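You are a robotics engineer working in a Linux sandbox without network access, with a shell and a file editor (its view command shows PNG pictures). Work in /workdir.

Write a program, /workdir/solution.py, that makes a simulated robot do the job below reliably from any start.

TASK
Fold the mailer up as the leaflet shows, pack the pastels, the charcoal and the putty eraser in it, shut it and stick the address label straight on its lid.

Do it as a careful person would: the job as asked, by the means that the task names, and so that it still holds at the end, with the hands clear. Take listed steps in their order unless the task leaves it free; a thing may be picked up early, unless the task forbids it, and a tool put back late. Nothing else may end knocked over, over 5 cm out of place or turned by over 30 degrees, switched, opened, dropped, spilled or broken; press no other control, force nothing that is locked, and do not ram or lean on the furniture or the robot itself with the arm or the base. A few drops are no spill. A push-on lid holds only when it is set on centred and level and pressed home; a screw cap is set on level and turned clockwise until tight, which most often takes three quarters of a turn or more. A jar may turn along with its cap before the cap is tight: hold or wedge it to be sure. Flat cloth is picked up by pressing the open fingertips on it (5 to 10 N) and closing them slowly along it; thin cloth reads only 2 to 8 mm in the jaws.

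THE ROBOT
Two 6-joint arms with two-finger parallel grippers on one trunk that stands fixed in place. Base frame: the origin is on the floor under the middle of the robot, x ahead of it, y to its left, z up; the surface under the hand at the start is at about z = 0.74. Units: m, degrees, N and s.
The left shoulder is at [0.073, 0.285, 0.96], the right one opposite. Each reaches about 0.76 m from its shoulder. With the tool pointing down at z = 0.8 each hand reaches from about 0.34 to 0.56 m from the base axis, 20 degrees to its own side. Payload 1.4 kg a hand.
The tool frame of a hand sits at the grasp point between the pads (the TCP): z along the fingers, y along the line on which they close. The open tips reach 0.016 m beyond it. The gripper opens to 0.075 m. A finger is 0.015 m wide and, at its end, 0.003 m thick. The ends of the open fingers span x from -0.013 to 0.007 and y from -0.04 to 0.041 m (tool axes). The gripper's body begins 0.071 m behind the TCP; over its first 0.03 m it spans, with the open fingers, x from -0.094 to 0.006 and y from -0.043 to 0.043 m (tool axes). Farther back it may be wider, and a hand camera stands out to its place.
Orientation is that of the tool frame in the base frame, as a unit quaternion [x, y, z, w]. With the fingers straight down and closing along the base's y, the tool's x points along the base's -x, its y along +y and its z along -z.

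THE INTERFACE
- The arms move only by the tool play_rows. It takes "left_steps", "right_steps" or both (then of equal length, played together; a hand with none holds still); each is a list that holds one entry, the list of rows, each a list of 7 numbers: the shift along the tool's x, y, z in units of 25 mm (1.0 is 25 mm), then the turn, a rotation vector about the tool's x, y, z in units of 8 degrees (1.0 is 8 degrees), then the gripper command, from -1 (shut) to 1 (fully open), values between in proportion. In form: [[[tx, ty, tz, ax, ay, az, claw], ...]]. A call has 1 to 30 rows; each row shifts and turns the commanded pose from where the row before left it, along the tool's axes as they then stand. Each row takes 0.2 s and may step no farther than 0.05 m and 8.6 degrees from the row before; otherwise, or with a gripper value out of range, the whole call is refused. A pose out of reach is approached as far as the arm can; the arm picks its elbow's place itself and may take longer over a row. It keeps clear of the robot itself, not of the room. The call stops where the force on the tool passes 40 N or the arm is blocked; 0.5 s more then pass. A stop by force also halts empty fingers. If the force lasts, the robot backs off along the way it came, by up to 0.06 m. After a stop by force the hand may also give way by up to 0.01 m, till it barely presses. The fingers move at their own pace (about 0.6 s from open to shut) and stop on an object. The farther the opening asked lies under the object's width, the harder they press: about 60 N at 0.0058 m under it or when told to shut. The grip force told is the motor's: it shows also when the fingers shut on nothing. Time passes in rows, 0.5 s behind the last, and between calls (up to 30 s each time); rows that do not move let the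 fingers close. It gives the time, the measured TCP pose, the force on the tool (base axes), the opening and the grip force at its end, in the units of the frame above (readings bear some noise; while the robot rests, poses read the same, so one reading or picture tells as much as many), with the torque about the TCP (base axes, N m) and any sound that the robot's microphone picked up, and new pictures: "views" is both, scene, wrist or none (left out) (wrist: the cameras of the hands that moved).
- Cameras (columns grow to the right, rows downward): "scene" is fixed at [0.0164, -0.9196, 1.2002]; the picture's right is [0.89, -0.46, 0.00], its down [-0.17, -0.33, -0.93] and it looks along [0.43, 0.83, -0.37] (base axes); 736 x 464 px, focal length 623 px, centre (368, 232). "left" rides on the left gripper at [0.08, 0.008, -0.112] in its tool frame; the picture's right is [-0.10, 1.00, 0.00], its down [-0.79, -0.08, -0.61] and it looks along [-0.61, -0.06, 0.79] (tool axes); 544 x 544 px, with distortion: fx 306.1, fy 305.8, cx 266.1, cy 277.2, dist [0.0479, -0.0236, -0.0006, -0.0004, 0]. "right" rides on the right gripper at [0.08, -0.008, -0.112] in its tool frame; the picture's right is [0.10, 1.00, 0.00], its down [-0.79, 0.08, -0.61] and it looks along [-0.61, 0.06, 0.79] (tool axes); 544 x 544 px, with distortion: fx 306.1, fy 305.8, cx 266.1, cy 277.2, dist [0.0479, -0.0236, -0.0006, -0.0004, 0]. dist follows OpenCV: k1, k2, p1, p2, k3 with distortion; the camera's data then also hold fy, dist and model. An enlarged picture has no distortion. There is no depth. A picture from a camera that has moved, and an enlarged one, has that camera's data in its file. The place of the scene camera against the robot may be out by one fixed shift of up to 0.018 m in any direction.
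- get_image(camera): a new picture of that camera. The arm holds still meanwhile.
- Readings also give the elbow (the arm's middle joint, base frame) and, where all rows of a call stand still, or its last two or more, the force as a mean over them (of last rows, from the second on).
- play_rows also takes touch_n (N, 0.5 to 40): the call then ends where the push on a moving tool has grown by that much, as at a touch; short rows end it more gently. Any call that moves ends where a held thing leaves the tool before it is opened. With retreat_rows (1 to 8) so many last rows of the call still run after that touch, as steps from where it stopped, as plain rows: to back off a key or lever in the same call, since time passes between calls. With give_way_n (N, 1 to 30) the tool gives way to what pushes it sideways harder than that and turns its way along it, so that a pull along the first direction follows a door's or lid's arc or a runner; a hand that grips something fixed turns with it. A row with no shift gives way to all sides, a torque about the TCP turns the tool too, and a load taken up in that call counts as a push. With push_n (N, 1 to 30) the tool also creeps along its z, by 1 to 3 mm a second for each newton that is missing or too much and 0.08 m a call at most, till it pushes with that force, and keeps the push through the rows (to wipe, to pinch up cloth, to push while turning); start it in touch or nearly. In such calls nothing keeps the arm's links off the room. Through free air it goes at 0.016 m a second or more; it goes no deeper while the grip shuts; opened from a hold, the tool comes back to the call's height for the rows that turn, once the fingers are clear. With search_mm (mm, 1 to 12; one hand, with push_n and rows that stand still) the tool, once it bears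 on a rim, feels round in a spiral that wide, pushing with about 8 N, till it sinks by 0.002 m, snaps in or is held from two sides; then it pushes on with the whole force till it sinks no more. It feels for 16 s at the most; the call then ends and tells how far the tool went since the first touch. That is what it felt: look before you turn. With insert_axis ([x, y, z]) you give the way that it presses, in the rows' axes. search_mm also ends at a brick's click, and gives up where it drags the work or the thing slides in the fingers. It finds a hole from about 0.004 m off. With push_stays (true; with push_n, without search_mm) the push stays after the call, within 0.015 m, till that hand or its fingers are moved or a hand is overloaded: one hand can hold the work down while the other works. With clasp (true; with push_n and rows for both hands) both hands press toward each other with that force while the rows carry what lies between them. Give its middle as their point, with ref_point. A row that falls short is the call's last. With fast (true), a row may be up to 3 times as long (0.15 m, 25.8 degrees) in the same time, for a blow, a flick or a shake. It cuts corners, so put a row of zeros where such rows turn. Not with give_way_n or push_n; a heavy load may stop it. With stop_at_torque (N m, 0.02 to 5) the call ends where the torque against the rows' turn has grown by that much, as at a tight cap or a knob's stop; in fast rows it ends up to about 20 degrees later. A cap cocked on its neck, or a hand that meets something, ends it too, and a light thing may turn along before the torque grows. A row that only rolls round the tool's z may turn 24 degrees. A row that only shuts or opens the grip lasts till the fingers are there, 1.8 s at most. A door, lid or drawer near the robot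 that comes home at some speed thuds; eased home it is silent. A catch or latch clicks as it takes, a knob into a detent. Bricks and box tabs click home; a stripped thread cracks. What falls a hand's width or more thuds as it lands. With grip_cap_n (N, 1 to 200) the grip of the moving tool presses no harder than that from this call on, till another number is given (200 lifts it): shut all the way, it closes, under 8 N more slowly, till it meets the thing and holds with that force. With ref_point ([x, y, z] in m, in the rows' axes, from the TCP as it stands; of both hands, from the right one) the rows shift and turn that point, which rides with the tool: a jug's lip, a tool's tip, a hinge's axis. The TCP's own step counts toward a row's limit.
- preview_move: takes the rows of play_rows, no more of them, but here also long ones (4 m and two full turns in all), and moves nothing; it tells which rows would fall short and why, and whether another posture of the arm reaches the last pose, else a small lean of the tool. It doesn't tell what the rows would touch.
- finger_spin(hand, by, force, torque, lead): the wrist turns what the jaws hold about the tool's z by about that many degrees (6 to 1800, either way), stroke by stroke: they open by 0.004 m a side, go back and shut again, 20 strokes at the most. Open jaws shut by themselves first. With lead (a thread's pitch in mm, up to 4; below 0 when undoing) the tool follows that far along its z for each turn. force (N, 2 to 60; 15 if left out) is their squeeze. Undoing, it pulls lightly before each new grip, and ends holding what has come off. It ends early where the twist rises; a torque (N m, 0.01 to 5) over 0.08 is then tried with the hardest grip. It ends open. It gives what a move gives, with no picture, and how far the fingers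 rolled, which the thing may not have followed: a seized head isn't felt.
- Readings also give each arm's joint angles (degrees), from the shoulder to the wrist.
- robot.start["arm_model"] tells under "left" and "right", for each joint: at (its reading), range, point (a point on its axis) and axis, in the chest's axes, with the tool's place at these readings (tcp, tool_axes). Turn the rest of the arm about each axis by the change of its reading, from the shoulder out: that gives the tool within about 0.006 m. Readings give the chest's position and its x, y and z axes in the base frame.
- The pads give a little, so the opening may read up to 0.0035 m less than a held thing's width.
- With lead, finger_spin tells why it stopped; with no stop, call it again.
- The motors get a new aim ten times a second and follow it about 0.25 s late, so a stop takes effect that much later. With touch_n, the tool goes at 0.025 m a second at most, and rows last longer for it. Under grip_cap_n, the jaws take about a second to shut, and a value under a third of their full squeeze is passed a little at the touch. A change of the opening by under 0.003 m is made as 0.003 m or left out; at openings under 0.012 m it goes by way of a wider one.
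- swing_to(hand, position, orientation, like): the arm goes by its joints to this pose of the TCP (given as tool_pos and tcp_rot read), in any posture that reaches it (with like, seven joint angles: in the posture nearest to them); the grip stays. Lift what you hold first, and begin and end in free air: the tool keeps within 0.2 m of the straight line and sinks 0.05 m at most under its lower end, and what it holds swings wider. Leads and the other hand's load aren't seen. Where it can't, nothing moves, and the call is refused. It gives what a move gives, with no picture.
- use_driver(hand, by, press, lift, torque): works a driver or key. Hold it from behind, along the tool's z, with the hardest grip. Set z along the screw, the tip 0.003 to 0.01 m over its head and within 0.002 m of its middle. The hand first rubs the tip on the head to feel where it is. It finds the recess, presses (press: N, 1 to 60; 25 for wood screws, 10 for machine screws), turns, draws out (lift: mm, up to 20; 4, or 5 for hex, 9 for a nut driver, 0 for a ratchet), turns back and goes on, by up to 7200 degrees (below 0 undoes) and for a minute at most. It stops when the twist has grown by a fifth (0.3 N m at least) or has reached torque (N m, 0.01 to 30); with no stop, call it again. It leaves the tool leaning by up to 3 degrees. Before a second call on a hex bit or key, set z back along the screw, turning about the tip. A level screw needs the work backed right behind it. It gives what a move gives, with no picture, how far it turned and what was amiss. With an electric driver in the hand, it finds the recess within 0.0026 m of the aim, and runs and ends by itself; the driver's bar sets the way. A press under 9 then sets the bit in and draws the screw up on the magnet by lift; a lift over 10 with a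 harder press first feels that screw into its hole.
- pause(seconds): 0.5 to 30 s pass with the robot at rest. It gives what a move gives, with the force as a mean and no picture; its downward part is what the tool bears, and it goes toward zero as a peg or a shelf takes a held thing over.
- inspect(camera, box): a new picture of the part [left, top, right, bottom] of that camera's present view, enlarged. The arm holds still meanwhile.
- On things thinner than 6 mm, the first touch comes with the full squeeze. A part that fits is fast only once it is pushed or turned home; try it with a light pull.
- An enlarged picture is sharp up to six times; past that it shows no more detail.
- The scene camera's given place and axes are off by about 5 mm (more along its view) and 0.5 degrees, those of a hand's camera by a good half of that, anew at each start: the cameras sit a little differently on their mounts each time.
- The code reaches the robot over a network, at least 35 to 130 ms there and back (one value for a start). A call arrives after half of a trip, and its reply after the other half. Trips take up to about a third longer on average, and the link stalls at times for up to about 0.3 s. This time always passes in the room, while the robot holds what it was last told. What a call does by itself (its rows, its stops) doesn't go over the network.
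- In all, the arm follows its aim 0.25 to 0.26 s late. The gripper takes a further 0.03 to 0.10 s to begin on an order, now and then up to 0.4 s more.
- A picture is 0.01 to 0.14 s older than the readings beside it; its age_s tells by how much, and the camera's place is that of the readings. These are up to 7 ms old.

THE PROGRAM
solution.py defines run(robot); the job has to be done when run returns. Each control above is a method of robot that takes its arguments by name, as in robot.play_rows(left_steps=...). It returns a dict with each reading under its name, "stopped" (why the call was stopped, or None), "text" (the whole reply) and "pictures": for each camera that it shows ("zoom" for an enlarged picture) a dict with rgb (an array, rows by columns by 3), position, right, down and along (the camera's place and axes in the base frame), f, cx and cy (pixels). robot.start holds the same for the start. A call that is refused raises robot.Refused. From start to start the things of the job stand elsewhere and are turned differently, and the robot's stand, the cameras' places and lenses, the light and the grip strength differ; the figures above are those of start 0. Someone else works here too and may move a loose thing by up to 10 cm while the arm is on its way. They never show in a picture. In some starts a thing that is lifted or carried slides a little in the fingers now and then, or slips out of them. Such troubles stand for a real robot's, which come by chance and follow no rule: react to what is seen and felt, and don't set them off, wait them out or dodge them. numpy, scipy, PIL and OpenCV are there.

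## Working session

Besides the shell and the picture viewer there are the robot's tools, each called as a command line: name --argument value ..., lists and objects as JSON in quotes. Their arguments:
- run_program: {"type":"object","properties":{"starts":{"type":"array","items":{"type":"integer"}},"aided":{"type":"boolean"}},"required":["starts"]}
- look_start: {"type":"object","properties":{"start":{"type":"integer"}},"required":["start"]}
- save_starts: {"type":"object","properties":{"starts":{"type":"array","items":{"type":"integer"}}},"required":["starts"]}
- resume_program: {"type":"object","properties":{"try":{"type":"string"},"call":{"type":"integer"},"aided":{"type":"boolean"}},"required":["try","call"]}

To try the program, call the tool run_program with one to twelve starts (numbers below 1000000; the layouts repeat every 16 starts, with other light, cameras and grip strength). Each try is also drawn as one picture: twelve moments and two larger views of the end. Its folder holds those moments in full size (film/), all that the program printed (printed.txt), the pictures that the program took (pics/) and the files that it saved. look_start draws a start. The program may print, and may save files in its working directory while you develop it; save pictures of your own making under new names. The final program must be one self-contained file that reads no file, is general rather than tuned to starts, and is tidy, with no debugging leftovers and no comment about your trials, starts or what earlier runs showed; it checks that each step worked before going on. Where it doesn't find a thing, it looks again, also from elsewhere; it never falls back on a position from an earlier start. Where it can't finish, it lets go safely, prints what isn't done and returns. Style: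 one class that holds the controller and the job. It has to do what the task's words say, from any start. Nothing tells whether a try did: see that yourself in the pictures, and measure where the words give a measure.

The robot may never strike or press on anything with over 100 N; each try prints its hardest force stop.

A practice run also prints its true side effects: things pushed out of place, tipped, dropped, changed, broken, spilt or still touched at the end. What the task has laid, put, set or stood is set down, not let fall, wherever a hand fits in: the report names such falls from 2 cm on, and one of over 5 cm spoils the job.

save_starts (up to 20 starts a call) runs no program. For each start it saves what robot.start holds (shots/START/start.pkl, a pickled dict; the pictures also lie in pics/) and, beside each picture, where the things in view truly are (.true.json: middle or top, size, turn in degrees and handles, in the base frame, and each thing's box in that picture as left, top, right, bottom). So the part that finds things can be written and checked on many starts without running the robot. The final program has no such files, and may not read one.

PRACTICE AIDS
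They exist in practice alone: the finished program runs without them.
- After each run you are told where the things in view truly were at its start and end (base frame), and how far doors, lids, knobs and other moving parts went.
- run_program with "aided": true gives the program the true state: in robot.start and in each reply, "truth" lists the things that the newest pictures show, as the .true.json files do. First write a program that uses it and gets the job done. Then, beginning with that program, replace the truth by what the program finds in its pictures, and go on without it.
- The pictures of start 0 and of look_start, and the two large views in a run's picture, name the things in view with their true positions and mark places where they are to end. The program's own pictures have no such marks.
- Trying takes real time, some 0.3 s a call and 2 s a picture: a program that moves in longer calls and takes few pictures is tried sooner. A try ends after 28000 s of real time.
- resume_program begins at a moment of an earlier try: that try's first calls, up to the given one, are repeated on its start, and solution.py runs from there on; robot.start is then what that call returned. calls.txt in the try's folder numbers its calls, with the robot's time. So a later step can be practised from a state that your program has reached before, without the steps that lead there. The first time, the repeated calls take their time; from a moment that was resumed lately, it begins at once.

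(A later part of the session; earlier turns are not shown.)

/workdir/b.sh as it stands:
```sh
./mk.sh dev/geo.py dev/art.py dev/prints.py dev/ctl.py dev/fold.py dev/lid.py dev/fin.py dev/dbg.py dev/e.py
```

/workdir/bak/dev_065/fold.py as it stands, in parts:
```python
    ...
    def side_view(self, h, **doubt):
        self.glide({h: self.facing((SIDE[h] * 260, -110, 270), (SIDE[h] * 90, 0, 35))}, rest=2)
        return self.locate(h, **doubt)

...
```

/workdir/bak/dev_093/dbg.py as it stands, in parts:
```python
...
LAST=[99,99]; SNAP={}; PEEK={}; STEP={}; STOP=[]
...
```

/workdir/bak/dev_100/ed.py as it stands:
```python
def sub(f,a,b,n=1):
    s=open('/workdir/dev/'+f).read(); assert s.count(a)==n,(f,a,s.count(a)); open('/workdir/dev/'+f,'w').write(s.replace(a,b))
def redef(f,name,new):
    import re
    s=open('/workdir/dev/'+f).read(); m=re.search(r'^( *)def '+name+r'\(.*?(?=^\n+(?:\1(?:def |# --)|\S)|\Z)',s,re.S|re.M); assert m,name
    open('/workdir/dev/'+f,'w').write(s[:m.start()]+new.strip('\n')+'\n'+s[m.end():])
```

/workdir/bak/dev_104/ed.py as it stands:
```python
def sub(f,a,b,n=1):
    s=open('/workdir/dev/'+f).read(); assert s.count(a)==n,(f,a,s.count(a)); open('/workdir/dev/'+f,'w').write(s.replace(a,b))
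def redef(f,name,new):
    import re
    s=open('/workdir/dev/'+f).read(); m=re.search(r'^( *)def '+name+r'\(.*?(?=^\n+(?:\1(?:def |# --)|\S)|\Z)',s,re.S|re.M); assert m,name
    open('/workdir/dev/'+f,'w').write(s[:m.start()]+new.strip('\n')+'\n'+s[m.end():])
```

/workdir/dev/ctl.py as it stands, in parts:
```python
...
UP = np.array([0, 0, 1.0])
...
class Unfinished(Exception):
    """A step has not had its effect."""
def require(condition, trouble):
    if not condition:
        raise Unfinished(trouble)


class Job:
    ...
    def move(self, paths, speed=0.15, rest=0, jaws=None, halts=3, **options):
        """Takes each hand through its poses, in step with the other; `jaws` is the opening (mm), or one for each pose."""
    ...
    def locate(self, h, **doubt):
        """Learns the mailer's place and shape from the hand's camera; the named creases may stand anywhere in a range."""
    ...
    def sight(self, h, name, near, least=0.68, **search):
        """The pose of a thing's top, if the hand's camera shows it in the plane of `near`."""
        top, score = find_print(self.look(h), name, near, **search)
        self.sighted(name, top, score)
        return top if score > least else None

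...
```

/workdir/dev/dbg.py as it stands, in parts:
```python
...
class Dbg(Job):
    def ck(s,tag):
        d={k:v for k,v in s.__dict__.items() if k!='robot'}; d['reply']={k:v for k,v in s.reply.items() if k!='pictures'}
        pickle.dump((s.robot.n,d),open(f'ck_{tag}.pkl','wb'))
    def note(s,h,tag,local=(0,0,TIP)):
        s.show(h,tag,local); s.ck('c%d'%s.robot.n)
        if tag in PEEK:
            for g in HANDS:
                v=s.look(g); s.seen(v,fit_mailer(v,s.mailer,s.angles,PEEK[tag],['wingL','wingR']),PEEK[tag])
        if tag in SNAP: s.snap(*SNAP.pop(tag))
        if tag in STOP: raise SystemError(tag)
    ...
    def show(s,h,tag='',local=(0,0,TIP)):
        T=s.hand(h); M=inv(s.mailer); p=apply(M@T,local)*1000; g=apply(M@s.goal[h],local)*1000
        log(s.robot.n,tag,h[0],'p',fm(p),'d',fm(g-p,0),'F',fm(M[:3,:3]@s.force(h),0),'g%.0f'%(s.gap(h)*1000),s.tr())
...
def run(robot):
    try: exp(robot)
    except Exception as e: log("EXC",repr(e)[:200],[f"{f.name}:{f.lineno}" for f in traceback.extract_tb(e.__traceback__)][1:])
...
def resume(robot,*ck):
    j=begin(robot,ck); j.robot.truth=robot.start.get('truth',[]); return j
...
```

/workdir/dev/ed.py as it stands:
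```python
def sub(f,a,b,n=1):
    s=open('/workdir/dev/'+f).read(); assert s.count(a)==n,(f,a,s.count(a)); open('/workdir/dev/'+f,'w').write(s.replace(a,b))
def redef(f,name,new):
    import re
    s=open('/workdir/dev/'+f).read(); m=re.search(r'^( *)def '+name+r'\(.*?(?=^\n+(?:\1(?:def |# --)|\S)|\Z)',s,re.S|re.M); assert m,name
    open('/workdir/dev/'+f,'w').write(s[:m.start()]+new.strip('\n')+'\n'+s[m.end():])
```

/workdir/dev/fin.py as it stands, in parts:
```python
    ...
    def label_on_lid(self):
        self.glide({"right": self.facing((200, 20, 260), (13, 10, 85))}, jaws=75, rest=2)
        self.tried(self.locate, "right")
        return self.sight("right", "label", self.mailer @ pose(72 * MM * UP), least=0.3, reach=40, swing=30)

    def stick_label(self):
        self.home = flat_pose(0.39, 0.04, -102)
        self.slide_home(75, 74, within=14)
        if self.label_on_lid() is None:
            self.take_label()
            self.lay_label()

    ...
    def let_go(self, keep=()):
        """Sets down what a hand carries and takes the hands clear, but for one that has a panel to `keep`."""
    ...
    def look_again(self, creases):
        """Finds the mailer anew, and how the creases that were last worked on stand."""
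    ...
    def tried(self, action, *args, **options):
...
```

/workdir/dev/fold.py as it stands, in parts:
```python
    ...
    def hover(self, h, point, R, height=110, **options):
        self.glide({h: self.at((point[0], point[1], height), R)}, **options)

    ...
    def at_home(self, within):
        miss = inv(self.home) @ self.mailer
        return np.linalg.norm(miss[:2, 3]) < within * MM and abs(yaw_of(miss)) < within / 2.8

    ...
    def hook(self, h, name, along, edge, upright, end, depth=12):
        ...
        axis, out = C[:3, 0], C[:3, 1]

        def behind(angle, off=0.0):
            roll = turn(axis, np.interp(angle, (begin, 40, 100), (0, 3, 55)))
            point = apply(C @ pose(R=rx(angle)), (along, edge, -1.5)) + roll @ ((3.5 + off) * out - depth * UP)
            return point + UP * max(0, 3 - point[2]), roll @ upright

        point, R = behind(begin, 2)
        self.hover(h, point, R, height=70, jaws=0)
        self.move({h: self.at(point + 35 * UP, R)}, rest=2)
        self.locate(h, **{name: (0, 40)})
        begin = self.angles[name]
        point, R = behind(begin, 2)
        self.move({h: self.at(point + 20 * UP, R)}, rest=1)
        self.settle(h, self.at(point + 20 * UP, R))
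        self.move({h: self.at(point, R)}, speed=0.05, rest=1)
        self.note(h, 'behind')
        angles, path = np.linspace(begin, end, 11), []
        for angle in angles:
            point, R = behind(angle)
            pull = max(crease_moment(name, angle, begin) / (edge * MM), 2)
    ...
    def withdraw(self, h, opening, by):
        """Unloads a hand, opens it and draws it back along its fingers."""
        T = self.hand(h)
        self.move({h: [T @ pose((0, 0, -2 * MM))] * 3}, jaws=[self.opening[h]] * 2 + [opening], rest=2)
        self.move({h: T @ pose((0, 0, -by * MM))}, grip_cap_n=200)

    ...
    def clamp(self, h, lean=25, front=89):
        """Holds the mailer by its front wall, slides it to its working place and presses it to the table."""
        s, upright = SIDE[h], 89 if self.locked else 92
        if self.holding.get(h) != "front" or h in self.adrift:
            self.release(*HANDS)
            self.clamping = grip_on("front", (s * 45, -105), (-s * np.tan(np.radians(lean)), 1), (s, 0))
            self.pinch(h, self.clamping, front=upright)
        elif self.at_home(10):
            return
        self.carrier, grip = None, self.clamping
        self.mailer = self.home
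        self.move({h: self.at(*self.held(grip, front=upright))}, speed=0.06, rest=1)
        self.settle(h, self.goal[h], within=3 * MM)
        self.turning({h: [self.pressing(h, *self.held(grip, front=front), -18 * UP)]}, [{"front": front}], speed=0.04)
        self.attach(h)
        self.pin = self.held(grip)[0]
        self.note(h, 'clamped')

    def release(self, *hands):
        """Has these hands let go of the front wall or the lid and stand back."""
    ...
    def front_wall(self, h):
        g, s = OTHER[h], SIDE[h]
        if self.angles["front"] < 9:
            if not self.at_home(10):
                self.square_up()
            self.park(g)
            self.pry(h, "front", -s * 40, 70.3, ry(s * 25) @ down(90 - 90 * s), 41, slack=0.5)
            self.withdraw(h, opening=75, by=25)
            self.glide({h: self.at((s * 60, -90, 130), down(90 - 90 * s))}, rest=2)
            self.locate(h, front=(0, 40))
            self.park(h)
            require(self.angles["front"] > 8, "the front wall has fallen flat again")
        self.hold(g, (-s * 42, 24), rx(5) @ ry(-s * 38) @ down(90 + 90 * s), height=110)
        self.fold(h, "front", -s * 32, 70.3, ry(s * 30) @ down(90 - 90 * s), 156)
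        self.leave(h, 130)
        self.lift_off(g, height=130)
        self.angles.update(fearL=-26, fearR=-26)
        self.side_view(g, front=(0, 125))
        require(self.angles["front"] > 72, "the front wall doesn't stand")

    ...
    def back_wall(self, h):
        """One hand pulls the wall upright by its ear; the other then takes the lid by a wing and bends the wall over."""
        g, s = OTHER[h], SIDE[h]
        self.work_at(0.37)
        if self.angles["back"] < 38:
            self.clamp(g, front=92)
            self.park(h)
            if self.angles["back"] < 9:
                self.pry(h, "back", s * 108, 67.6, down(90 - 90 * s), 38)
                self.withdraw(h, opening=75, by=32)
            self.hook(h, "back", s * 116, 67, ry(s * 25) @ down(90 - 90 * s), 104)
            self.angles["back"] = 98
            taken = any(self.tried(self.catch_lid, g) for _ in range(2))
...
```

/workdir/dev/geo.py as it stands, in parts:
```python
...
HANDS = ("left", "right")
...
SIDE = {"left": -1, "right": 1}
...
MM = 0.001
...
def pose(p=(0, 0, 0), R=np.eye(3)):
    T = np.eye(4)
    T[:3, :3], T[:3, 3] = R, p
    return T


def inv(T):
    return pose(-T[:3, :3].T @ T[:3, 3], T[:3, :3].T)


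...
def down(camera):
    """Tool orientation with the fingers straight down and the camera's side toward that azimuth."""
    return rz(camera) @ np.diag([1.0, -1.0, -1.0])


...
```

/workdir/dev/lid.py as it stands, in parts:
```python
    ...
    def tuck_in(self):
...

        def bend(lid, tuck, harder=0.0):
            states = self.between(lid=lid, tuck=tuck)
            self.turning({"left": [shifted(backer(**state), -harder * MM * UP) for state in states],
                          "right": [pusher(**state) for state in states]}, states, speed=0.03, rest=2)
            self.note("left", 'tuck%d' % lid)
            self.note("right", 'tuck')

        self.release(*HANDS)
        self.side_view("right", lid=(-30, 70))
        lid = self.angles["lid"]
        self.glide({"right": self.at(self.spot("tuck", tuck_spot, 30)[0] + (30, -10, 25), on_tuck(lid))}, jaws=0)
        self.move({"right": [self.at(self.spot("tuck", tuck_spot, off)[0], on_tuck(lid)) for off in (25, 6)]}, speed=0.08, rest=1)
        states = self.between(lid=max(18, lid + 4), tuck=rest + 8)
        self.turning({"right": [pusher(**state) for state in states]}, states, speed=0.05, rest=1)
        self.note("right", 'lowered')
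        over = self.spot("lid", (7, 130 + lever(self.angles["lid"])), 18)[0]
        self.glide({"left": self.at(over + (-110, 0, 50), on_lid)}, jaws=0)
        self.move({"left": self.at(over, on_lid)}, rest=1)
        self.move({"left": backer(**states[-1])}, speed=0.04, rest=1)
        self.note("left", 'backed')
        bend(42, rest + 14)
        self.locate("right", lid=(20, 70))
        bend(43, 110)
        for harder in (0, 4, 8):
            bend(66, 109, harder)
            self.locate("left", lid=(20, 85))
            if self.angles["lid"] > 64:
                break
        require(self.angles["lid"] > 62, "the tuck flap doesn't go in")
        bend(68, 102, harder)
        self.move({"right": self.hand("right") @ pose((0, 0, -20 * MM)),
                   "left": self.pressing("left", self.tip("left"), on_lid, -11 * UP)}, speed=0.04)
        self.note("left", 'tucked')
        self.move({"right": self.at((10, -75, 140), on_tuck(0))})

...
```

View /workdir/v/m.png

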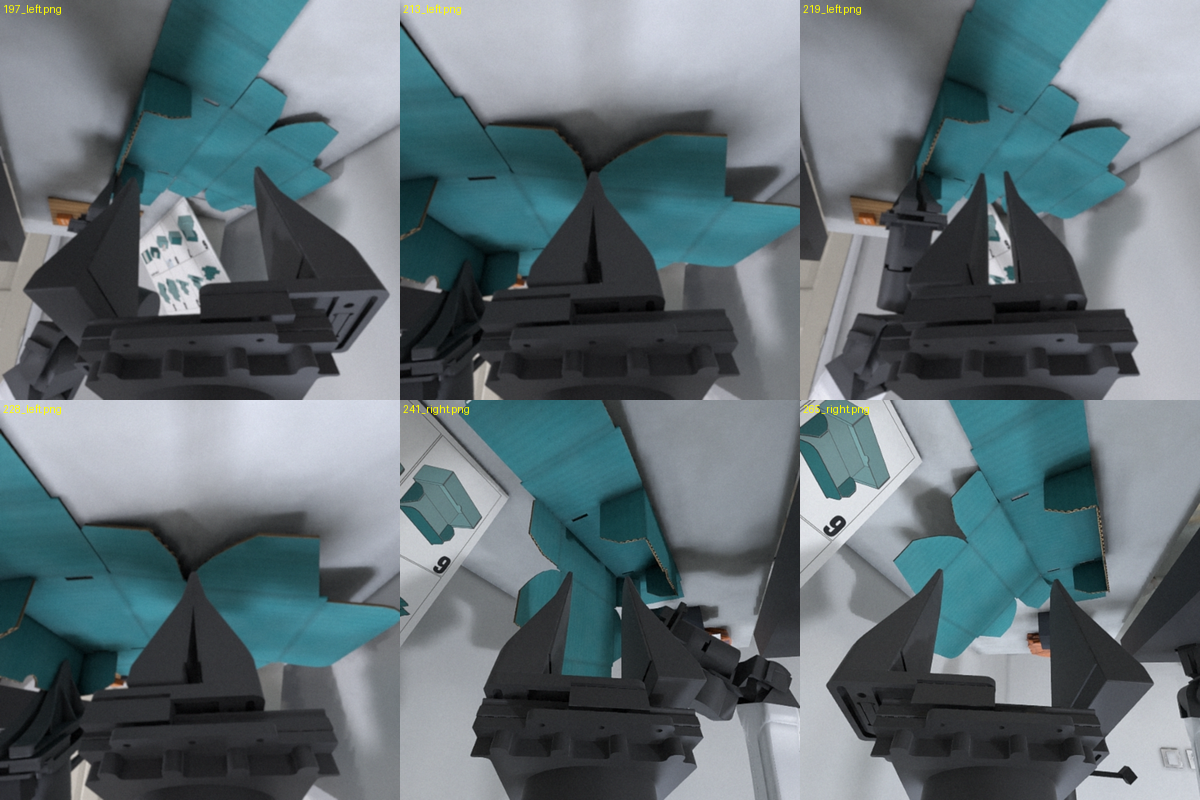

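```bash
cd /workdir && python3 - <<'EOF'
exec(open('dev/ed.py').read())
sub('fold.py',"s, upright = SIDE[h], 89 if self.locked else 92\n","s, upright = SIDE[h], 89 if self.locked else 92 if self.angles[\"back\"] < 6 else 83\n")
sub('fold.py',"self.move({h: [T @ pose((0, 0, -2 * MM))] * 3}, jaws=[self.opening[h]] * 2 + [opening], rest=2)","self.move({h: [T @ pose((0, 0, -2 * MM))] * 4}, jaws=[self.opening[h]] * 3 + [opening], speed=0.1, rest=2)")
sub('fold.py',"np.interp(angle, (begin, 40, 100), (0, 3, 55))","np.interp(angle, (10, 40, 100), (0, 3, 55))")
sub('fold.py',"self.hover(h, point, R, height=70, jaws=0)","self.hover(h, point, R, height=60 + 2.5 * point[2], jaws=0)")
sub('fold.py',"""        self.locate(h, **{name: (0, 40)})
        begin = self.angles[name]
        point""","""        self.locate(h, **{name: (0, begin + 25)})
        begin = self.angles[name]
        point""")
sub('fold.py','if self.angles["back"] < 38:','if self.angles["back"] < 66:')
sub('lid.py',"""        self.release(*HANDS)
        self.side_view("right", lid=(-30, 70))
""","""        if self.angles["lid"] < 35 and not self.at_home(24):
            self.clamp("left", lean=38)
        self.release(*HANDS)
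        self.side_view("right", lid=(-30, 70))
""")
sub('lid.py',"""            bend(66, 109, harder)
            self.locate("left", lid=(20, 85))
""","""            bend(66, 109, harder)
            before = self.mailer
            self.locate("left", lid=(20, 85))
            require((inv(before) @ self.mailer)[1, 3] > -25 * MM, "the mailer has slid from under the lid's finger")
""")
EOF
cat dev/t8.py | head -50; awk '/===== 17/{f=1} f' runs/105_start83/log.txt | grep -v " dab " | cut -c1-200; grep -h "SIGHT label" runs/105_*/log.txt | awk '{print $4}' | sort -n | tr '\n' ' '; cat dev/prints.py
```

```text
"full dry run on layouts: t8.py first last layouts..."
__name__='x'; exec(open('/workdir/dev/t3.py').read()); exec(open('/workdir/dev/items.py').read())
LAB=[(.348,.33),(.348,.48),(.348,.28),(.398,.43),(.348,.43),(.298,.38),(.348,.43),(.448,.33),(.398,.43),(.348,.38),(.298,.33),(.398,.38),(.298,.38),(.398,.38),(.448,.43),(.298,.38)]
import os
a,b=map(int,sys.argv[1:3])
for s in map(int,sys.argv[3:]) if sys.argv[3:] else range(16):
    def f(j):
        j.L=LAB[s]; j.IT=IT[s]; j.home=None
        for i in range(1,b+1):
            if i==a: j.rec=[]
            j.steps()[i][1]()
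    print(s,end=' '); trial(f,[tuple(np.round(POSES[s],3).tolist())],lim=dict(margin=4,hands=float(os.environ.get('HANDS',10)),body=float(os.environ.get('BODY',42)),card=float(os.environ.get("CARD",-999)),leaflet=15,feeder=12))
===== 17 press the label on call 540 t 1317.8 10:27:14
598 SEE r 0.73/122 mv 136.6,-4.2,1.6 err 132,-0,3 
599 SIGHT label -0.25 349,-34,-127 true 386,38,812,-102,2
599 TROUBLE the label isn't seen on the lid ['press_label:1926', 'require:707']
602 SEE r 0.72/186 mv -140.5,5.5,-1.7 err -8,-2,1 
660 SEE r 0.76/118 mv 140.9,-1.2,1.7 err 132,-0,3 
661 SIGHT label -0.74 335,-98,-93 true 386,38,812,-102,2
661 TROUBLE the label isn't seen on the lid ['press_label:1926', 'require:707']
664 SEE r 0.70/185 mv -140.8,5.3,-1.8 err -9,-2,1 
722 SEE r 0.75/118 mv 141.2,-0.6,1.9 err 132,-0,3 
723 SIGHT label -0.73 335,-99,-92 true 386,38,812,-102,2
723 TROUBLE the label isn't seen on the lid ['press_label:1926', 'require:707']
726 SEE r 0.72/180 mv -142.4,6.4,-1.9 err -10,-1,1 
784 SEE r 0.46/292 mv 2.2,-1.3,0.3 err -8,-2,1 
785 SIGHT label 0.66 385,40,-99 true 386,38,812,-102,2
785 on lid [7.043 3.045] 2.499999999999996
-0.74 -0.73 -0.69 -0.25 -0.18 -0.17 -0.15 -0.14 -0.11 -0.11 -0.11 -0.10 -0.08 -0.08 0.34 0.36 0.39 0.56 0.58 0.64 0.66 0.68 0.70 0.70 0.70 0.70 0.73 0.73 0.74 0.74 0.82 0.86 0.87 0.87 0.88 0.89 0.89 0.89 0.89 0.90 0.90 0.91 0.91 0.91 0.91 0.92 0.93 0.93 0.93 0.93 

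# ---------------------------------------------------------------- the goods and the label in a picture

def painted(size, *patches):
    """A thing's size and its top's print at one pixel a millimetre; a patch is its x and y bounds and its colour."""
    xs, ys = (np.arange(*patches[0][i:i + 2]) + 0.5 for i in (0, 2))
    image = np.zeros((len(ys), len(xs), 3), "f4")
    for left, right, near, far, colour in patches:
        image[np.ix_((ys > near) & (ys < far), (xs > left) & (xs < right))] = colour
    return SimpleNamespace(size=np.array(size, float), corner=np.array(patches[0][0:3:2]),
                           image=np.log(cv2.GaussianBlur(image, (0, 0), 2.8, sigmaY=1.8) + 12))


PASTEL_TINTS = [(190, 182, 158), (190, 165, 48), (188, 125, 134), (185, 90, 37), (142, 37, 34), (72, 43, 32)]
PRINTS = {
    "pastels": painted((100, 52, 18), (-46, 46, -24, 24, (188, 185, 177)), (-24, 24, 16, 22, 125), (-39, 39, -21, -15, 115),
                       *[(14 * i - 41, 14 * i - 29, -11, 10, tint) for i, tint in enumerate(PASTEL_TINTS)]),
    "charcoal": painted((125, 32, 16), (-57, 57, -12, 12, (36, 36, 40)), (-50, 50, 1, 8, 105), (-24, 24, -11, -6, (76, 72, 64))),
    "putty eraser": painted((46, 34, 16), (-20, 20, -15, 15, (165, 90, 42)), (-13, 13, 2, 8, (180, 135, 108)),
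                            (-18, 18, -8, -2, (180, 135, 108))),
    "label": painted((76, 114, 0), (-44, 44, -52, 62, 50), (-44, 44, -52, -26, 120), (-38, 38, -57, 57, 190),
                     (-26, 26, -44, -22, 110), (-31, 31, -11, -5, (175, 125, 125)), (-31, 29, 6, 35, 165), (-32, 14, 42, 49, 140)),
}


def likeness(seen, stencil):
    """How well (up to 1) the stencil fits at each place, whatever shade or glare spreads over it."""
    rows, columns = stencil.shape[:2]
    v, u = np.mgrid[-1:1:rows * 1j, -1:1:columns * 1j].reshape(2, -1)
    slopes = np.linalg.qr(np.c_[u ** 0, u, v, u * u])[0].T[1:].reshape(-1, rows, columns).astype("f4")
    pattern = stencil - stencil.mean((0, 1)) - sum(k * (k * stencil.mean(2)).sum() for k in slopes)[..., None]
    overlap = cv2.matchTemplate(np.ascontiguousarray(seen[..., :3]), pattern, cv2.TM_CCORR)
    mean, square = (cv2.blur(im, (columns, rows), anchor=(0, 0))[:len(overlap), :len(overlap[0])] for im in (seen, seen ** 2))
    energy = (square - mean ** 2)[..., :3].sum(2) * rows * columns
    energy -= 3 * sum(cv2.matchTemplate(seen[..., :3].mean(2), k, cv2.TM_CCORR) ** 2 for k in slopes)
    tint = mean[..., :3] - stencil.mean((0, 1))
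    unlike = 0.6 * np.ptp(tint, axis=2) + 0.3 * np.maximum(np.abs(tint[..., 1]) - 0.3, 0) + (mean[..., 3] < 0.8)
    return 2 * overlap / (energy + (pattern ** 2).sum()) - unlike


def find_print(view, name, near, reach=200, swing=180):
    """Where a thing's printed top lies in the plane of the pose `near`, and how well (up to 1) the picture shows it."""
    top, soft = PRINTS[name], np.dstack([cv2.GaussianBlur(view.colour, (0, 0), 0.9), view.valid])
    for cell, reach, turns in ((2, reach, np.arange(-swing, swing, 6)), (1, 5, np.arange(-5, 5.1, 0.5))):
        stencil, found = cv2.resize(top.image, None, fx=1 / cell, fy=1 / cell, interpolation=cv2.INTER_AREA), []
        gx, gy = np.meshgrid(*(np.arange(-reach, reach + n * cell, cell) + cell / 2 + c
                               for n, c in zip(stencil.shape[1::-1], top.corner)))
        grid = np.stack([gx, gy, 0 * gx], -1).reshape(-1, 3) * MM
        for angle in turns:
            T = near @ pose(R=rz(angle))
            seen = sample(soft, project(view, apply(inv(view.T) @ T, grid)).reshape(*gx.shape, 2))
            seen = cv2.GaussianBlur(seen, (0, 0), 2.5 / cell, sigmaY=1.3 / cell)
            seen[..., :3] = np.log(seen[..., :3] + 12) * seen[..., 3:] + stencil.mean((0, 1)) * (1 - seen[..., 3:])
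            _, best, _, at = cv2.minMaxLoc(likeness(seen, stencil))
            found.append((best, T @ pose(np.r_[np.multiply(at, cell) - reach, 0] * MM)))
        best, near = max(found, key=lambda item: item[0])
    return near, best


def rim(name):
    """Points round the edge of a thing's top, with their outward normals."""
    corners = np.array([(-1, -1), (1, -1), (1, 1), (-1, 1)]) * PRINTS[name].size[:2] / 2 * MM
    return [np.c_[k, np.zeros(len(k))] for k in outline(corners, 3 * MM)]


def fit_label(view, guesses, spread, free=114):
    """The label's pose near one of the guesses, if the pale rim of its `free` length (mm) shows there."""
    p, n = rim("label")
    p, n = (k[p[:, 1] > (56.9 - free) * MM] for k in (p, n))
    red, most, best = np.log(view.colour[..., 0] + 12), 25, None
    for guess in guesses:
        T0, x = inv(view.T) @ guess, np.zeros(6)
        for reach in (22, 14, 8, 4, 2):
            pixels, normals = edge_pixels(view, T0 @ twist(x), (p, np.cross((0, 0, 1), n), n))
            offset, strength = find_steps(red, pixels, normals, reach, -1)
            goal = pixels + offset[:, None] * normals
            beyond = np.max([sample(red, goal + k * normals) for k in (3, 5, 7, 9)], 0)
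            use = (strength > 0.2) & (beyond < sample(red, goal - 2 * normals) - 0.15) & (sample(view.valid, goal) > 0.5)
            if use.sum() < 20:
                break
            x, _, r = solve(lambda x: ((project(view, apply(T0 @ twist(x), p[use])) - goal[use]) * normals[use]).sum(1),
                            x, np.zeros(6), spread, reach * 0.5)
        else:
            if (np.abs(r) < 1.5).sum() > most:
                most, best = (np.abs(r) < 1.5).sum() + 2, guess @ twist(x)
    return best
```

```bash
cd /workdir && python3 - <<'EOF'
exec(open('dev/ed.py').read())
sub('fin.py',"""        self.tried(self.locate, "right")
        return self.sight("right", "label", self.mailer @ pose(72 * MM * UP), least=0.3,""","""        return self.sight("right", "label", self.mailer @ pose(72 * MM * UP), least=0.15,""")
sub('fin.py',"""        if self.label_on_lid() is None:
""","""        if self.label_on_lid() is None:
            self.tried(self.locate, "right")
""")
EOF
for r in 105_start93 100_start9; do awk '/===== 2/{f=1} /===== 3/{f=0} f' runs/$r/log.txt | cut -c1-170 | head -12; done; for d in runs/105_*; do awk '/===== 2/{f=1} /===== 3/{f=0} f' $d/log.txt | grep -A3 " pried" | grep "pried\|SEE" | cut -c1-130 | tr '\n' ' ' | sed 's/SEE.*front/front/; s/M([^)]*)//'; echo; done; awk '/===== 7/{f=1} /===== 8/{f=0} f' runs/105_start109/log.txt | cut -c1-200
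```

```text
===== 2 fold up the front wall call 42 t 88.3 09:54:08
46 SEE l 0.91/185 mv 1.6,1.1,-0.2 err 2,4,-0 
49 down l p -47.3,-137.8,-6.7 d -12,-26,-5 F -3,3,27 g74 M(0.371,0.03,0.742,-92.0,t0) 
51 pinned l p -47.8,-66.5,-5.9 d -15,-26,-12 F -3,1,30 g70 M(0.369,0.03,0.742,-92.0,t0) 
52 lifted l p -46.4,-62.7,-3.4 d -15,-17,-10 F -1,-3,26 g69 front=6
   # 53 play_rows stopped in row 14 (left hand): the force on the tool passed its limit at 63 N (the readings are from after the stop); the commanded pose is now the meas
53 TROUBLE stopped in row 14 (left hand): the force on the tool passed its limit at 63 N (the readings are from after the stop); the commanded pose is now the measured on
   # 54 play_rows stopped in row 2 (left hand): the held thing left the tool; the commanded pose is now the measured one stopped in row 2 (left hand): the held thing left
64 SEE r 0.92/411 mv -2.0,3.8,-0.6 err 1,4,-1 front=13
67 hold r p 48.8,19.8,-1.9 d 30,-20,-23 F 5,-2,27 g0 M(0.375,0.031,0.741,-92.0,t0) front=14
69 SEE l 0.97/134 mv -0.0,-2.0,-0.2 err 2,2,-1 front=13
73 folded l p -28.3,0.9,32.2 d -12,-12,-11 F 1,-2,8 g0 M(0.377,0.031,0.741,-93.0,t0) fearL=-50 fearR=-50 front=153
===== 2 fold up the front wall call 79 t 143.4 08:00:51
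83 SEE l 0.92/181 mv 2.9,0.7,-0.2 err 3,-11,-1 
86 down l p -45.9,-138.2,-6.0 d -19,-33,-5 F -3,4,27 g74 M(0.379,0.031,0.742,-89.0,t0) 
88 pinned l p -46.0,-66.1,-5.2 d -22,-34,-15 F -3,1,30 g70 M(0.379,0.032,0.742,-89.0,t0) 
89 lifted l p -46.6,-64.8,-3.8 d -19,-25,-11 F -0,-1,25 g70 front=7
   # 90 play_rows stopped in row 14 (left hand): the force on the tool passed its limit at 62 N (the readings are from after the stop); the commanded pose is now the meas
90 TROUBLE stopped in row 14 (left hand): the force on the tool passed its limit at 62 N (the readings are from after the stop); the commanded pose is now the measured on
98 SEE r 0.92/417 mv -2.6,2.4,-0.9 err 2,-12,-1 front=13
101 hold r p 49.6,16.3,-2.5 d 30,-22,-24 F 4,-3,26 g0 M(0.382,0.032,0.741,-90.0,t0) front=13
103 SEE l 0.93/129 mv 0.6,-0.6,0.1 err 2,-13,-1 front=13
107 folded l p -28.4,-1.2,32.1 d -14,-13,-13 F 1,-1,8 g0 fearL=-56 fearR=-56 front=154
108 let go l p -27.8,-58.3,98.7 d -4,-3,-2 F 2,3,0 g0 fearL=-31 fearR=-31 front=92
65 pried l p -45.2,-61.8,-0.9 d -10,25,-23 F 2,2,26 g67 front=39 70 front=18 
55 pried l p -44.6,-56.1,-2.0 d -12,31,-26 F 3,1,26 g68  front=41 60 front=20 
54 pried l p -43.7,-60.5,-1.4 d -7,23,-22 F 2,2,24 g67 front=38 59 front=18 
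66 pried l p -44.1,-55.3,-1.5 d -12,32,-26 F 3,-0,26 g67 front=40 71 front=18 
78 pried l p -45.5,-61.1,-2.0 d -11,22,-22 F 1,2,27 g67 front=39 83 front=18 
50 pried l p -43.7,-54.9,-2.5 d -13,32,-25 F 2,-0,27 g68  front=40 55 front=19 
94 pried l p -46.1,-62.2,-2.6 d -13,21,-22 F 2,1,27 g67  front=39 99 front=18 
62 pried l p -44.4,-58.8,-1.8 d -7,29,-23 F 2,1,27 g68  front=40 67 front=19 
54 pried l p -44.1,-57.7,-1.1 d -4,36,-26 F 2,2,26 g68  front=40 59 front=19 

51 pried l p -47.3,-62.3,-1.1 d -12,26,-24 F 2,1,28 g67 front=39 56 front=18 
85 pried l p -46.1,-61.5,-2.0 d -14,20,-22 F 2,1,27 g68 front=39 90 front=18 
===== 7 roll in the other side call 234 t 601.4 10:08:01
238 pinched l p -44.1,-61.2,47.8 d -1,1,-0 F -0,0,2 g3 M(0.338,0.025,0.741,-90.0,t0) front=89 lid=-23 topL=88
241 clamped l p -43.3,-65.4,45.8 d -17,-7,-8 F -0,0,18 g3 M(0.361,0.068,0.744,-93.0,t3) front=90
243 SEE r 0.77/235 mv 1.3,-13.5,-0.2 err -0,-4,-1 front=86(90) bearR=-9
245 behind r p 134.5,87.7,40.7 d -4,3,-1 F 2,-4,2 g0 M(0.362,0.068,0.743,-93.0,t2) bearR=-33 front=89
246 miss -7 r p 64.2,35.7,48.6 d 1,1,-3 F 2,-3,1 g0 bearR=-13
247 bent r p 65.2,36.2,48.1 d 0,1,-3 F 3,-3,2 g0 
249 let go r p 135.8,15.2,87.7 d 1,-4,-2 F -2,2,-3 g0 
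252 SEE r 0.78/247 mv -0.7,8.1,0.4 err -2,3,-1 fearR=83(86) bearR=-12
254 behind r p 129.3,90.9,41.5 d -1,3,-2 F -0,-4,2 g0 
255 miss -5 r p 65.6,33.5,45.8 d -0,3,-1 F 3,-3,2 g0 bearR=146
256 bent r p 65.7,33.8,45.7 d -0,3,-1 F 3,-4,2 g0 
258 let go r p 134.8,17.1,89.9 d 2,-6,-4 F -2,2,-2 g0 bearR=88
261 SEE r 0.76/250 mv 1.0,-6.0,0.8 err -1,-2,0 bearR=88
263 clamped l p -45.5,-63.4,45.4 d -16,-9,-8 F 0,0,20 g3 M(0.364,0.068,0.745,-90.0,t3) 
267 SEE r 0.88/119 mv -1.0,-5.3,-0.6 err -2,1,-1 
270 down r p 251.7,-12.5,-5.1 d 26,-17,-5 F -1,-1,24 g74 M(0.364,0.068,0.742,-90.0,t0) front=86
272 pinned r p 178.5,-13.8,-6.0 d 26,-17,-14 F 2,-2,26 g72 
273 lifted r p 176.5,-12.9,-3.1 d 19,-17,-12 F 2,0,25 g72 innerR=7
274 pried r p 174.4,-10.4,-2.7 d -28,-9,-23 F -1,4,23 g65 innerR=40
275 held r p 201.3,-3.9,21.3 d -25,-10,-27 F 0,4,21 g65 
279 SEE r 0.91/176 mv 2.0,1.2,0.2 err -0,3,-0 innerR=20
282 behind r p 215.2,-7.6,6.6 d -2,2,-2 F 2,-2,1 g72 M(0.364,0.068,0.742,-90.0,t1) front=86 innerR=20
284 raised r p 191.4,-10.4,87.1 d -3,2,3 F -2,3,-2 g49 M(0.364,0.069,0.743,-90.0,t1) innerR=22 outerR=34 topR=1
286 inserted r p 152.8,-24.5,41.2 d -1,2,-2 F 2,1,3 g36 
288 pinched r p 155.5,-23.8,37.5 d -4,5,-1 F 5,-3,7 g2 M(0.365,0.069,0.742,-90.0,t1) innerR=5 outerR=32 topR=22
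289 creased r p 141.2,-19.8,144.3 d -1,-2,1 F -3,3,-1 g48 M(0.365,0.069,0.746,-90.0,t4) front=90 innerR=15 topR=46
291 forked r p 81.9,-6.1,20.2 d 1,-2,-4 F 4,-2,3 g32 M(0.365,0.069,0.742,-90.0,t0) bearR=90 fearR=90 front=86 innerR=57 outerR=90 topR=99
292 squeezed r p 87.7,-6.8,19.3 d 7,-1,-4 F 0,-0,9 g19 M(0.365,0.069,0.741,-90.0,t0) innerR=88 topR=80
294 slid r p 91.3,-10.3,14.0 d 15,-13,-14 F 2,-3,28 g19 innerR=89 outerR=89
295 slid r p 93.1,-12.5,10.4 d 19,-18,-16 F 1,0,29 g19 
303 pressed r p 96.2,-5.3,68.9 d -6,-15,-17 F 1,-0,24 g0 M(0.362,0.068,0.741,-90.0,t0) bearR=87 fearR=87 front=89 innerR=61 outerR=35 topR=63
307 pressed r p 95.6,-6.3,67.7 d -6,-14,-16 F -1,1,22 g0 M(0.362,0.067,0.742,-90.0,t0) fearR=86 innerR=62 outerR=32 topR=64
310 SEE r 0.77/262 mv 1.4,-2.6,-0.6 err -1,2,-1 outerR=39 topR=26(53) innerR=80(51)
310 TROUBLE the right side's tabs haven't clicked home ['side:1541', 'require:707']
313 SEE r 0.76/273 mv 0.1,0.3,0.1 err -1,3,-1 outerR=39 topR=26(53) innerR=80(51)
317 pinched l p -43.0,-62.8,48.0 d -2,3,-1 F -1,-3,4 g3 M(0.357,0.067,0.741,-90.0,t0) 
320 clamped l p -45.7,-65.0,45.8 d -14,-8,-8 F -5,-1,23 g3 M(0.363,0.07,0.745,-93.0,t3) front=89
322 SEE r 0.76/221 mv -0.6,-11.2,1.5 err -0,-4,0 front=86(89) innerR=82(51)
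324 clamped l p -45.9,-63.3,45.5 d -15,-9,-8 F -2,0,25 g3 M(0.364,0.069,0.745,-90.0,t3) innerR=51
   # 327 play_rows stopped in row 23 (right hand): the force on the tool passed its limit at 49 N (the readings are from after the stop); the commanded pose is now the measured one stopped in row 23 (
327 TROUBLE stopped in row 23 (right hand): the force on the tool passed its limit at 49 N (the readings are from after the stop); the commanded pose is now the measured on ['side:1531', 'side_wall:15
334 SEE r 0.81/208 mv -0.6,-6.6,-1.3 err 1,1,-1 outerR=51 topR=12(53) innerR=95(51)
342 pinched l p -44.5,-60.5,47.6 d -1,1,-0 F -2,-4,3 g3 M(0.359,0.068,0.741,-90.0,t0) back=89
344 clamped l p -48.1,-61.9,45.4 d -12,-11,-8 F 2,0,21 g3 M(0.365,0.069,0.744,-93.0,t3) 
346 SEE r 0.78/206 mv 0.5,-7.8,-0.3 err 0,-3,-1 topR=12(53) innerR=95(51)
348 clamped l p -48.0,-61.2,45.4 d -13,-12,-8 F 0,1,19 g3 M(0.366,0.069,0.745,-90.0,t3) topR=53
351 forked r p 82.7,-6.2,18.9 d 0,-2,-2 F 2,-1,3 g31 M(0.366,0.069,0.742,-90.0,t0) bearR=89 fearR=89 front=86 innerR=74 outerR=89 topR=84
352 squeezed r p 93.7,-6.3,17.4 d 1,-2,-2 F -2,3,6 g8 M(0.366,0.069,0.741,-90.0,t0) innerR=111 outerR=90 topR=69
   # 354 play_rows  heard: click, click
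354 slid r p 94.2,-8.2,11.7 d 12,-15,-12 F -0,-1,24 g9 innerR=99 topR=81
362 pressed r p 96.9,-5.3,67.8 d -7,-15,-16 F -0,-0,24 g0 M(0.364,0.069,0.742,-90.0,t0) front=89 innerR=90 topR=90
366 SEE r 0.80/291 mv -1.5,-3.5,-0.7 err -2,3,-0 lid=-25(-23)
```

```bash
cd /workdir && python3 - <<'EOF'
exec(open('dev/ed.py').read())
sub('fold.py',"down(90 - 90 * s), 41, slack=0.5)","down(90 - 90 * s), 39, slack=0.5)")
EOF
cat > dev/e.py <<'EOF'
def exp(robot):
    j=resume(robot,'105_start95','c156'); LAST[:]=6,3
    j.withdraw("left",opening=75,by=32); j.note('left','withdrawn')
    j.adrift.update(HANDS); j.let_go(("front","lid")); j.look_again(["back","lid"])
    catch=j.catch_lid
    def miss(h):
        j.release(h); raise Unfinished('test')
    j.catch_lid=miss; LAST[1]=9
    j.tried(j.back_wall,'left'); del j.catch_lid
    j.let_go(("front","lid")); j.look_again(["back","lid"]); j.note('left','dropped'); LAST[1]=3
    j.run(5)
EOF
sed -i "s/d={k:v for k,v in s.__dict__.items() if k!='robot'}/d={k:v for k,v in s.__dict__.items() if k!='robot' and not callable(v)}/" dev/dbg.py; ./b.sh
```

```text
built
```

resume_program --try "105_start95" --call 156 --aided true

```text
start 95: the program ran to its end; ended at 556 s after 64 calls; force stops 1, the hardest at 53 N; side effects: kit mailer lid is still touched; kit mailer right dust is still touched; kit mailer flap is still touched; picture: runs/107_start95/film.png
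truly, at the start (base frame, m): mailer middle [0.332, 0.062, 0.741], turned -100.0 degrees; pastels middle [0.384, -0.338, 0.757], turned -84.0 degrees; mailer inside top [0.336, 0.062, 0.743], turned -100.0 degrees; charcoal middle [0.309, -0.342, 0.756], turned -90.0 degrees; putty eraser middle [0.245, -0.356, 0.756], turned -79.0 degrees; label middle [0.298, 0.38, 0.815], turned -90.0 degrees; mailer right inner wall middle [0.294, -0.145, 0.741], turned to 0.0 degrees (shut 90.0, open 0.0); mailer right wall top middle [0.301, -0.108, 0.741], turned to 0.0 degrees (shut 90.0, open 0.0); mailer front wall middle [0.24, 0.08, 0.741], turned to 0.0 degrees (shut 90.0, open 0.0); mailer right outer wall middle [0.308, -0.069, 0.741], turned to -0.0 degrees (shut 90.0, open 0.0); mailer right back ear middle [0.402, -0.074, 0.741], turned to 0.0 degrees (shut 90.0, open 0.0); mailer right front ear middle [0.219, -0.04, 0.741], turned to -0.0 degrees (shut 90.0, open 0.0); mailer left front ear middle [0.263, 0.199, 0.741], turned to -0.0 degrees (shut 90.0, open 0.0); mailer left outer wall middle [0.357, 0.194, 0.741], turned to -0.0 degrees (shut 90.0, open 0.0); picking board middle [0.319, -0.342, 0.744], turned -87.0 degrees; mailer back wall middle [0.425, 0.045, 0.741], turned to -0.0 degrees (shut 90.0, open 0.0)
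truly, at the end (base frame, m): mailer middle [0.367, 0.032, 0.741], turned -90.0 degrees; pastels middle [0.384, -0.338, 0.757], turned -84.0 degrees; mailer inside top [0.371, 0.032, 0.743], turned -90.0 degrees; charcoal middle [0.309, -0.342, 0.756], turned -90.0 degrees; putty eraser middle [0.245, -0.356, 0.756], turned -79.0 degrees; label middle [0.298, 0.38, 0.815], turned -90.0 degrees; mailer right lid wing middle [0.449, -0.081, 0.864], turned to 0.4 degrees (shut 90.0, open 0.0); mailer lid middle [0.448, 0.033, 0.864], turned to -28.2 degrees (shut 90.0, open 0.0); mailer right back ear middle [0.429, -0.089, 0.776], turned to -9.1 degrees (shut 90.0, open 0.0); mailer tuck flap middle [0.488, 0.033, 0.944], turned to -1.3 degrees (shut 90.0, open 0.0); mailer back wall middle [0.424, 0.032, 0.777], turned to 92.3 degrees (shut 90.0, open 0.0); mailer right front ear middle [0.335, -0.065, 0.775], turned to 85.9 degrees (shut 90.0, open 0.0); mailer right outer wall middle [0.368, -0.102, 0.742], turned to 0.0 degrees (shut 90.0, open 0.0); mailer right wall top middle [0.368, -0.141, 0.742], turned to 0.2 degrees (shut 90.0, open 0.0); mailer front wall middle [0.308, 0.031, 0.777], turned to 90.9 degrees (shut 90.0, open 0.0); mailer left lid wing middle [0.447, 0.146, 0.864], turned to -0.9 degrees (shut 90.0, open 0.0)
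truly, parts that move: mailer right inner wall turns from 90 (shut) to 0 (open) degrees: 0 at the start, 0 to 0.1 on the way, 0 at the end; mailer right wall top turns from 90 (shut) to 0 (open) degrees: 0 at the start, 0 to 0.2 on the way, 0.2 at the end; mailer front wall turns from 90 (shut) to 0 (open) degrees: 0 at the start, 0 to 155.8 on the way, 90.9 at the end; mailer right outer wall turns from 90 (shut) to 0 (open) degrees: -0 at the start, -0 to 0.4 on the way, 0 at the end; mailer right back ear turns from 90 (shut) to 0 (open) degrees: 0 at the start, -20.7 to 0.7 on the way, -9.1 at the end; mailer right front ear turns from 90 (shut) to 0 (open) degrees: -0 at the start, -61 to 144.1 on the way, 85.9 at the end; mailer left front ear turns from 90 (shut) to 0 (open) degrees: -0 at the start, -61 to 145 on the way, 84.1 at the end; mailer left outer wall turns from 90 (shut) to 0 (open) degrees: -0 at the start, -0.6 to 0.5 on the way, -0.5 at the end
Trouble: the fingers have missed the front panel
Trouble: stopped in row 5 (right hand): the force on the tool passed its limit at 53 N (the readings are from after the stop); the commanded pose is now the measured one
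```

```bash
cd /workdir; cut -c1-200 runs/107_start95/log.txt
```

```text
158 withdrawn l p -107.5,71.8,43.7 d 2,-4,-2 F 1,2,-2 g75 M(0.372,0.034,0.742,-89.0,t0) back=12 bearL=0 fearL=84
165 SEE l 0.90/311 mv -0.7,-0.3,0.4 err 1,-8,-0 back=12 lid=-2
173 pinched r p 47.0,-64.7,47.7 d -2,0,-1 F 0,-0,-0 g0 M(0.393,0.046,0.742,-88.0,t0) back=12 front=91
173 TROUBLE the fingers have missed the front panel ['back_wall:1350', 'clamp:1255', 'pinch:1214', 'require:707']
178 SEE r 0.89/285 mv -11.6,19.5,1.2 err 1,-10,0 front=78(91) back=13 lid=-2
178 dropped l p -293.1,-74.1,217.1 d -3,2,2 F 0,-0,-2 g75 
===== 5 fold up the back wall call 178 t 444.6 11:45:40
   # 181 play_rows stopped in row 5 (right hand): the force on the tool passed its limit at 53 N (the readings are from after the stop); the commanded pose is now the measured one stopped in row 5 (ri
181 TROUBLE stopped in row 5 (right hand): the force on the tool passed its limit at 53 N (the readings are from after the stop); the commanded pose is now the measured one ['back_wall:1350', 'clamp:1
189 SEE r 0.87/295 mv 0.6,1.8,-0.1 err 1,-8,-0 front=81(90) back=12 lid=-2
193 pinched r p 45.0,-64.8,47.8 d -0,0,-1 F 4,-3,1 g3 M(0.393,0.047,0.742,-88.0,t0) front=83
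195 clamped r p 46.5,-55.7,45.3 d 20,-11,-11 F 3,-2,20 g3 M(0.378,0.034,0.742,-90.0,t0) front=91
198 SEE l 0.87/215 mv -3.0,3.9,0.3 err 2,-8,0 back=13
203 behind l p -116.8,130.2,5.8 d 1,-0,-3 F 1,-0,3 g0 lid=-2
204 hooked 6 l p -112.5,58.2,59.5 d -21,-54,-61 F -2,4,18 g0 M(0.375,0.035,0.741,-89.0,t0) back=91 bearL=8
205 hooked -4 l p -111.7,47.6,59.8 d -22,-52,-61 F -2,3,17 g0 back=101 bearL=9
210 SEE r 0.85/289 mv -3.2,2.0,0.4 err -3,-7,1 back=103 lid=-1 bearL=0(9)
213 pinched r p 74.5,33.2,123.3 d 1,-0,0 F 1,-3,1 g2 M(0.376,0.034,0.742,-89.0,t0) tuck=-1
217 has it r p 74.1,26.5,118.8 d 19,-26,-20 F 2,-1,14 g2 M(0.375,0.034,0.742,-89.0,t0) back=107 lid=-12
219 bent r p 78.4,-24.0,91.0 d 21,-27,-25 F 3,-1,13 g2 M(0.368,0.03,0.741,-89.0,t0) back=145 bearR=-21 lid=-42
220 propped r p 77.6,65.2,117.8 d 16,0,-17 F 0,-4,7 g2 M(0.367,0.032,0.741,-90.0,t0) back=92 bearR=-9 lid=-28 wingL=-1
===== 6 roll in one side call 220 t 556.3 11:48:26
EXC SystemError('last') ['exp:2155', 'run:2008', 'starting:2053']
```

```bash
cd /workdir && cat > dev/e.py <<'EOF'
def exp(robot):
    j=resume(robot,'105_start95','c156'); LAST[:]=6,3
    j.withdraw("left",opening=75,by=32); j.note('left','withdrawn')
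    j.adrift.update(HANDS); j.let_go(("front","lid")); j.look_again(["back","lid"])
    take=j.take
    def t(r):
        take(r); j.show('right','')
    j.take=t
    move=j.move
    def mv(*a,**k):
        move(*a,**k); j.robot.get_image(camera='left')
    j.move=mv
    j.clamp('right',front=92)
EOF
./b.sh
```

```text
built
```

resume_program --try "105_start95" --call 156 --aided true

```text
start 95: the program ran to its end; ended at 435 s after 24 calls; force stops 0; side effects: none; picture: runs/108_start95/film.png
truly, at the start (base frame, m): mailer middle [0.332, 0.062, 0.741], turned -100.0 degrees; pastels middle [0.384, -0.338, 0.757], turned -84.0 degrees; mailer inside top [0.336, 0.062, 0.743], turned -100.0 degrees; charcoal middle [0.309, -0.342, 0.756], turned -90.0 degrees; putty eraser middle [0.245, -0.356, 0.756], turned -79.0 degrees; label middle [0.298, 0.38, 0.815], turned -90.0 degrees; mailer right inner wall middle [0.294, -0.145, 0.741], turned to 0.0 degrees (shut 90.0, open 0.0); mailer right wall top middle [0.301, -0.108, 0.741], turned to 0.0 degrees (shut 90.0, open 0.0); mailer front wall middle [0.24, 0.08, 0.741], turned to 0.0 degrees (shut 90.0, open 0.0); mailer right outer wall middle [0.308, -0.069, 0.741], turned to -0.0 degrees (shut 90.0, open 0.0); mailer right back ear middle [0.402, -0.074, 0.741], turned to 0.0 degrees (shut 90.0, open 0.0); mailer right front ear middle [0.219, -0.04, 0.741], turned to -0.0 degrees (shut 90.0, open 0.0); mailer left front ear middle [0.263, 0.199, 0.741], turned to -0.0 degrees (shut 90.0, open 0.0); mailer left outer wall middle [0.357, 0.194, 0.741], turned to -0.0 degrees (shut 90.0, open 0.0); picking board middle [0.319, -0.342, 0.744], turned -87.0 degrees; mailer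 back wall middle [0.425, 0.045, 0.741], turned to -0.0 degrees (shut 90.0, open 0.0)
truly, at the end (base frame, m): mailer middle [0.393, 0.046, 0.742], turned -88.0 degrees; pastels middle [0.384, -0.338, 0.757], turned -84.0 degrees; mailer inside top [0.397, 0.046, 0.743], turned -88.0 degrees; charcoal middle [0.309, -0.342, 0.756], turned -90.0 degrees; putty eraser middle [0.245, -0.356, 0.756], turned -79.0 degrees; label middle [0.298, 0.38, 0.815], turned -90.0 degrees; mailer right front ear middle [0.365, -0.052, 0.776], turned to 86.0 degrees (shut 90.0, open 0.0); mailer front wall middle [0.335, 0.044, 0.778], turned to 91.3 degrees (shut 90.0, open 0.0); mailer right outer wall middle [0.397, -0.088, 0.742], turned to 0.0 degrees (shut 90.0, open 0.0); mailer right wall top middle [0.399, -0.127, 0.742], turned to 0.2 degrees (shut 90.0, open 0.0); mailer left front ear middle [0.358, 0.142, 0.776], turned to 84.0 degrees (shut 90.0, open 0.0); mailer right inner wall middle [0.4, -0.165, 0.742], turned to 0.0 degrees (shut 90.0, open 0.0); mailer right back ear middle [0.489, -0.072, 0.749], turned to 0.6 degrees (shut 90.0, open 0.0); mailer back wall middle [0.487, 0.049, 0.749], turned to 12.5 degrees (shut 90.0, open 0.0); label feeder middle [0.324, 0.38, 0.777], turned -90.0 degrees; mailer left outer wall middle [0.389, 0.18, 0.742], turned to 0.0 degrees (shut 90.0, open 0.0)
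truly, parts that move: mailer right inner wall turns from 90 (shut) to 0 (open) degrees: 0 at the start, 0 to 0 on the way, 0 at the end; mailer right wall top turns from 90 (shut) to 0 (open) degrees: 0 at the start, 0 to 0.2 on the way, 0.2 at the end; mailer front wall turns from 90 (shut) to 0 (open) degrees: 0 at the start, 0 to 91.3 on the way, 91.3 at the end; mailer right outer wall turns from 90 (shut) to 0 (open) degrees: -0 at the start, -0 to 0.2 on the way, 0 at the end; mailer right back ear turns from 90 (shut) to 0 (open) degrees: 0 at the start, 0 to 0.6 on the way, 0.6 at the end; mailer right front ear turns from 90 (shut) to 0 (open) degrees: -0 at the start, -0 to 86.1 on the way, 86 at the end; mailer left front ear turns from 90 (shut) to 0 (open) degrees: -0 at the start, -0 to 86.3 on the way, 84 at the end; mailer left outer wall turns from 90 (shut) to 0 (open) degrees: -0 at the start, -0 to 0.1 on the way, 0 at the end
```

```bash
cd /workdir; cut -c1-200 runs/108_start95/log.txt; ls runs/108_start95/pics/*.png | tail -12
```

```text
158 withdrawn l p -107.3,72.1,43.4 d 1,-5,-1 F 1,2,-2 g75 M(0.372,0.034,0.742,-89.0,t0) back=12 bearL=0 fearL=84
165 SEE l 0.89/311 mv -0.6,-0.2,0.3 err 1,-8,-0 back=12 lid=-2
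166  r p 50.5,-61.2,45.0 d 19,-13,-12 F 2,-1,21 g3 
168  r p 48.6,-60.4,48.4 d 21,-14,-15 F -2,1,-1 g35 M(0.373,0.034,0.753,-89.0,t11) 
170  r p 71.6,-58.9,98.6 d -20,-2,-52 F 0,-1,-2 g35 
172  r p 370.7,-64.2,216.0 d -295,1,-116 F 1,2,-2 g35 
174  r p 371.9,-65.5,216.7 d 2,-2,1 F 0,5,1 g35 
175  r p 91.2,-73.1,135.3 d 283,6,82 F -4,3,-0 g45 
177  r p 48.3,-62.9,48.4 d 39,-9,89 F 4,-2,2 g45 M(0.393,0.046,0.742,-88.0,t0) back=12 front=91
179  r p 46.2,-64.5,47.8 d -1,4,-0 F 2,-2,0 g0 M(0.393,0.046,0.742,-88.0,t1) 
180 pinched r p 46.2,-64.5,47.8 d -1,-0,-1 F 2,-2,0 g0 
EXC Unfinished('the fingers have missed the front panel') ['exp:2157', 'clamp:1255', 'pinch:1214', 'require:707']
runs/108_start95/pics/200_left.png
runs/108_start95/pics/202_left.png
runs/108_start95/pics/204_left.png
runs/108_start95/pics/206_left.png
runs/108_start95/pics/208_left.png
runs/108_start95/pics/212_left.png
runs/108_start95/pics/214_left.png
runs/108_start95/pics/216_left.png
```

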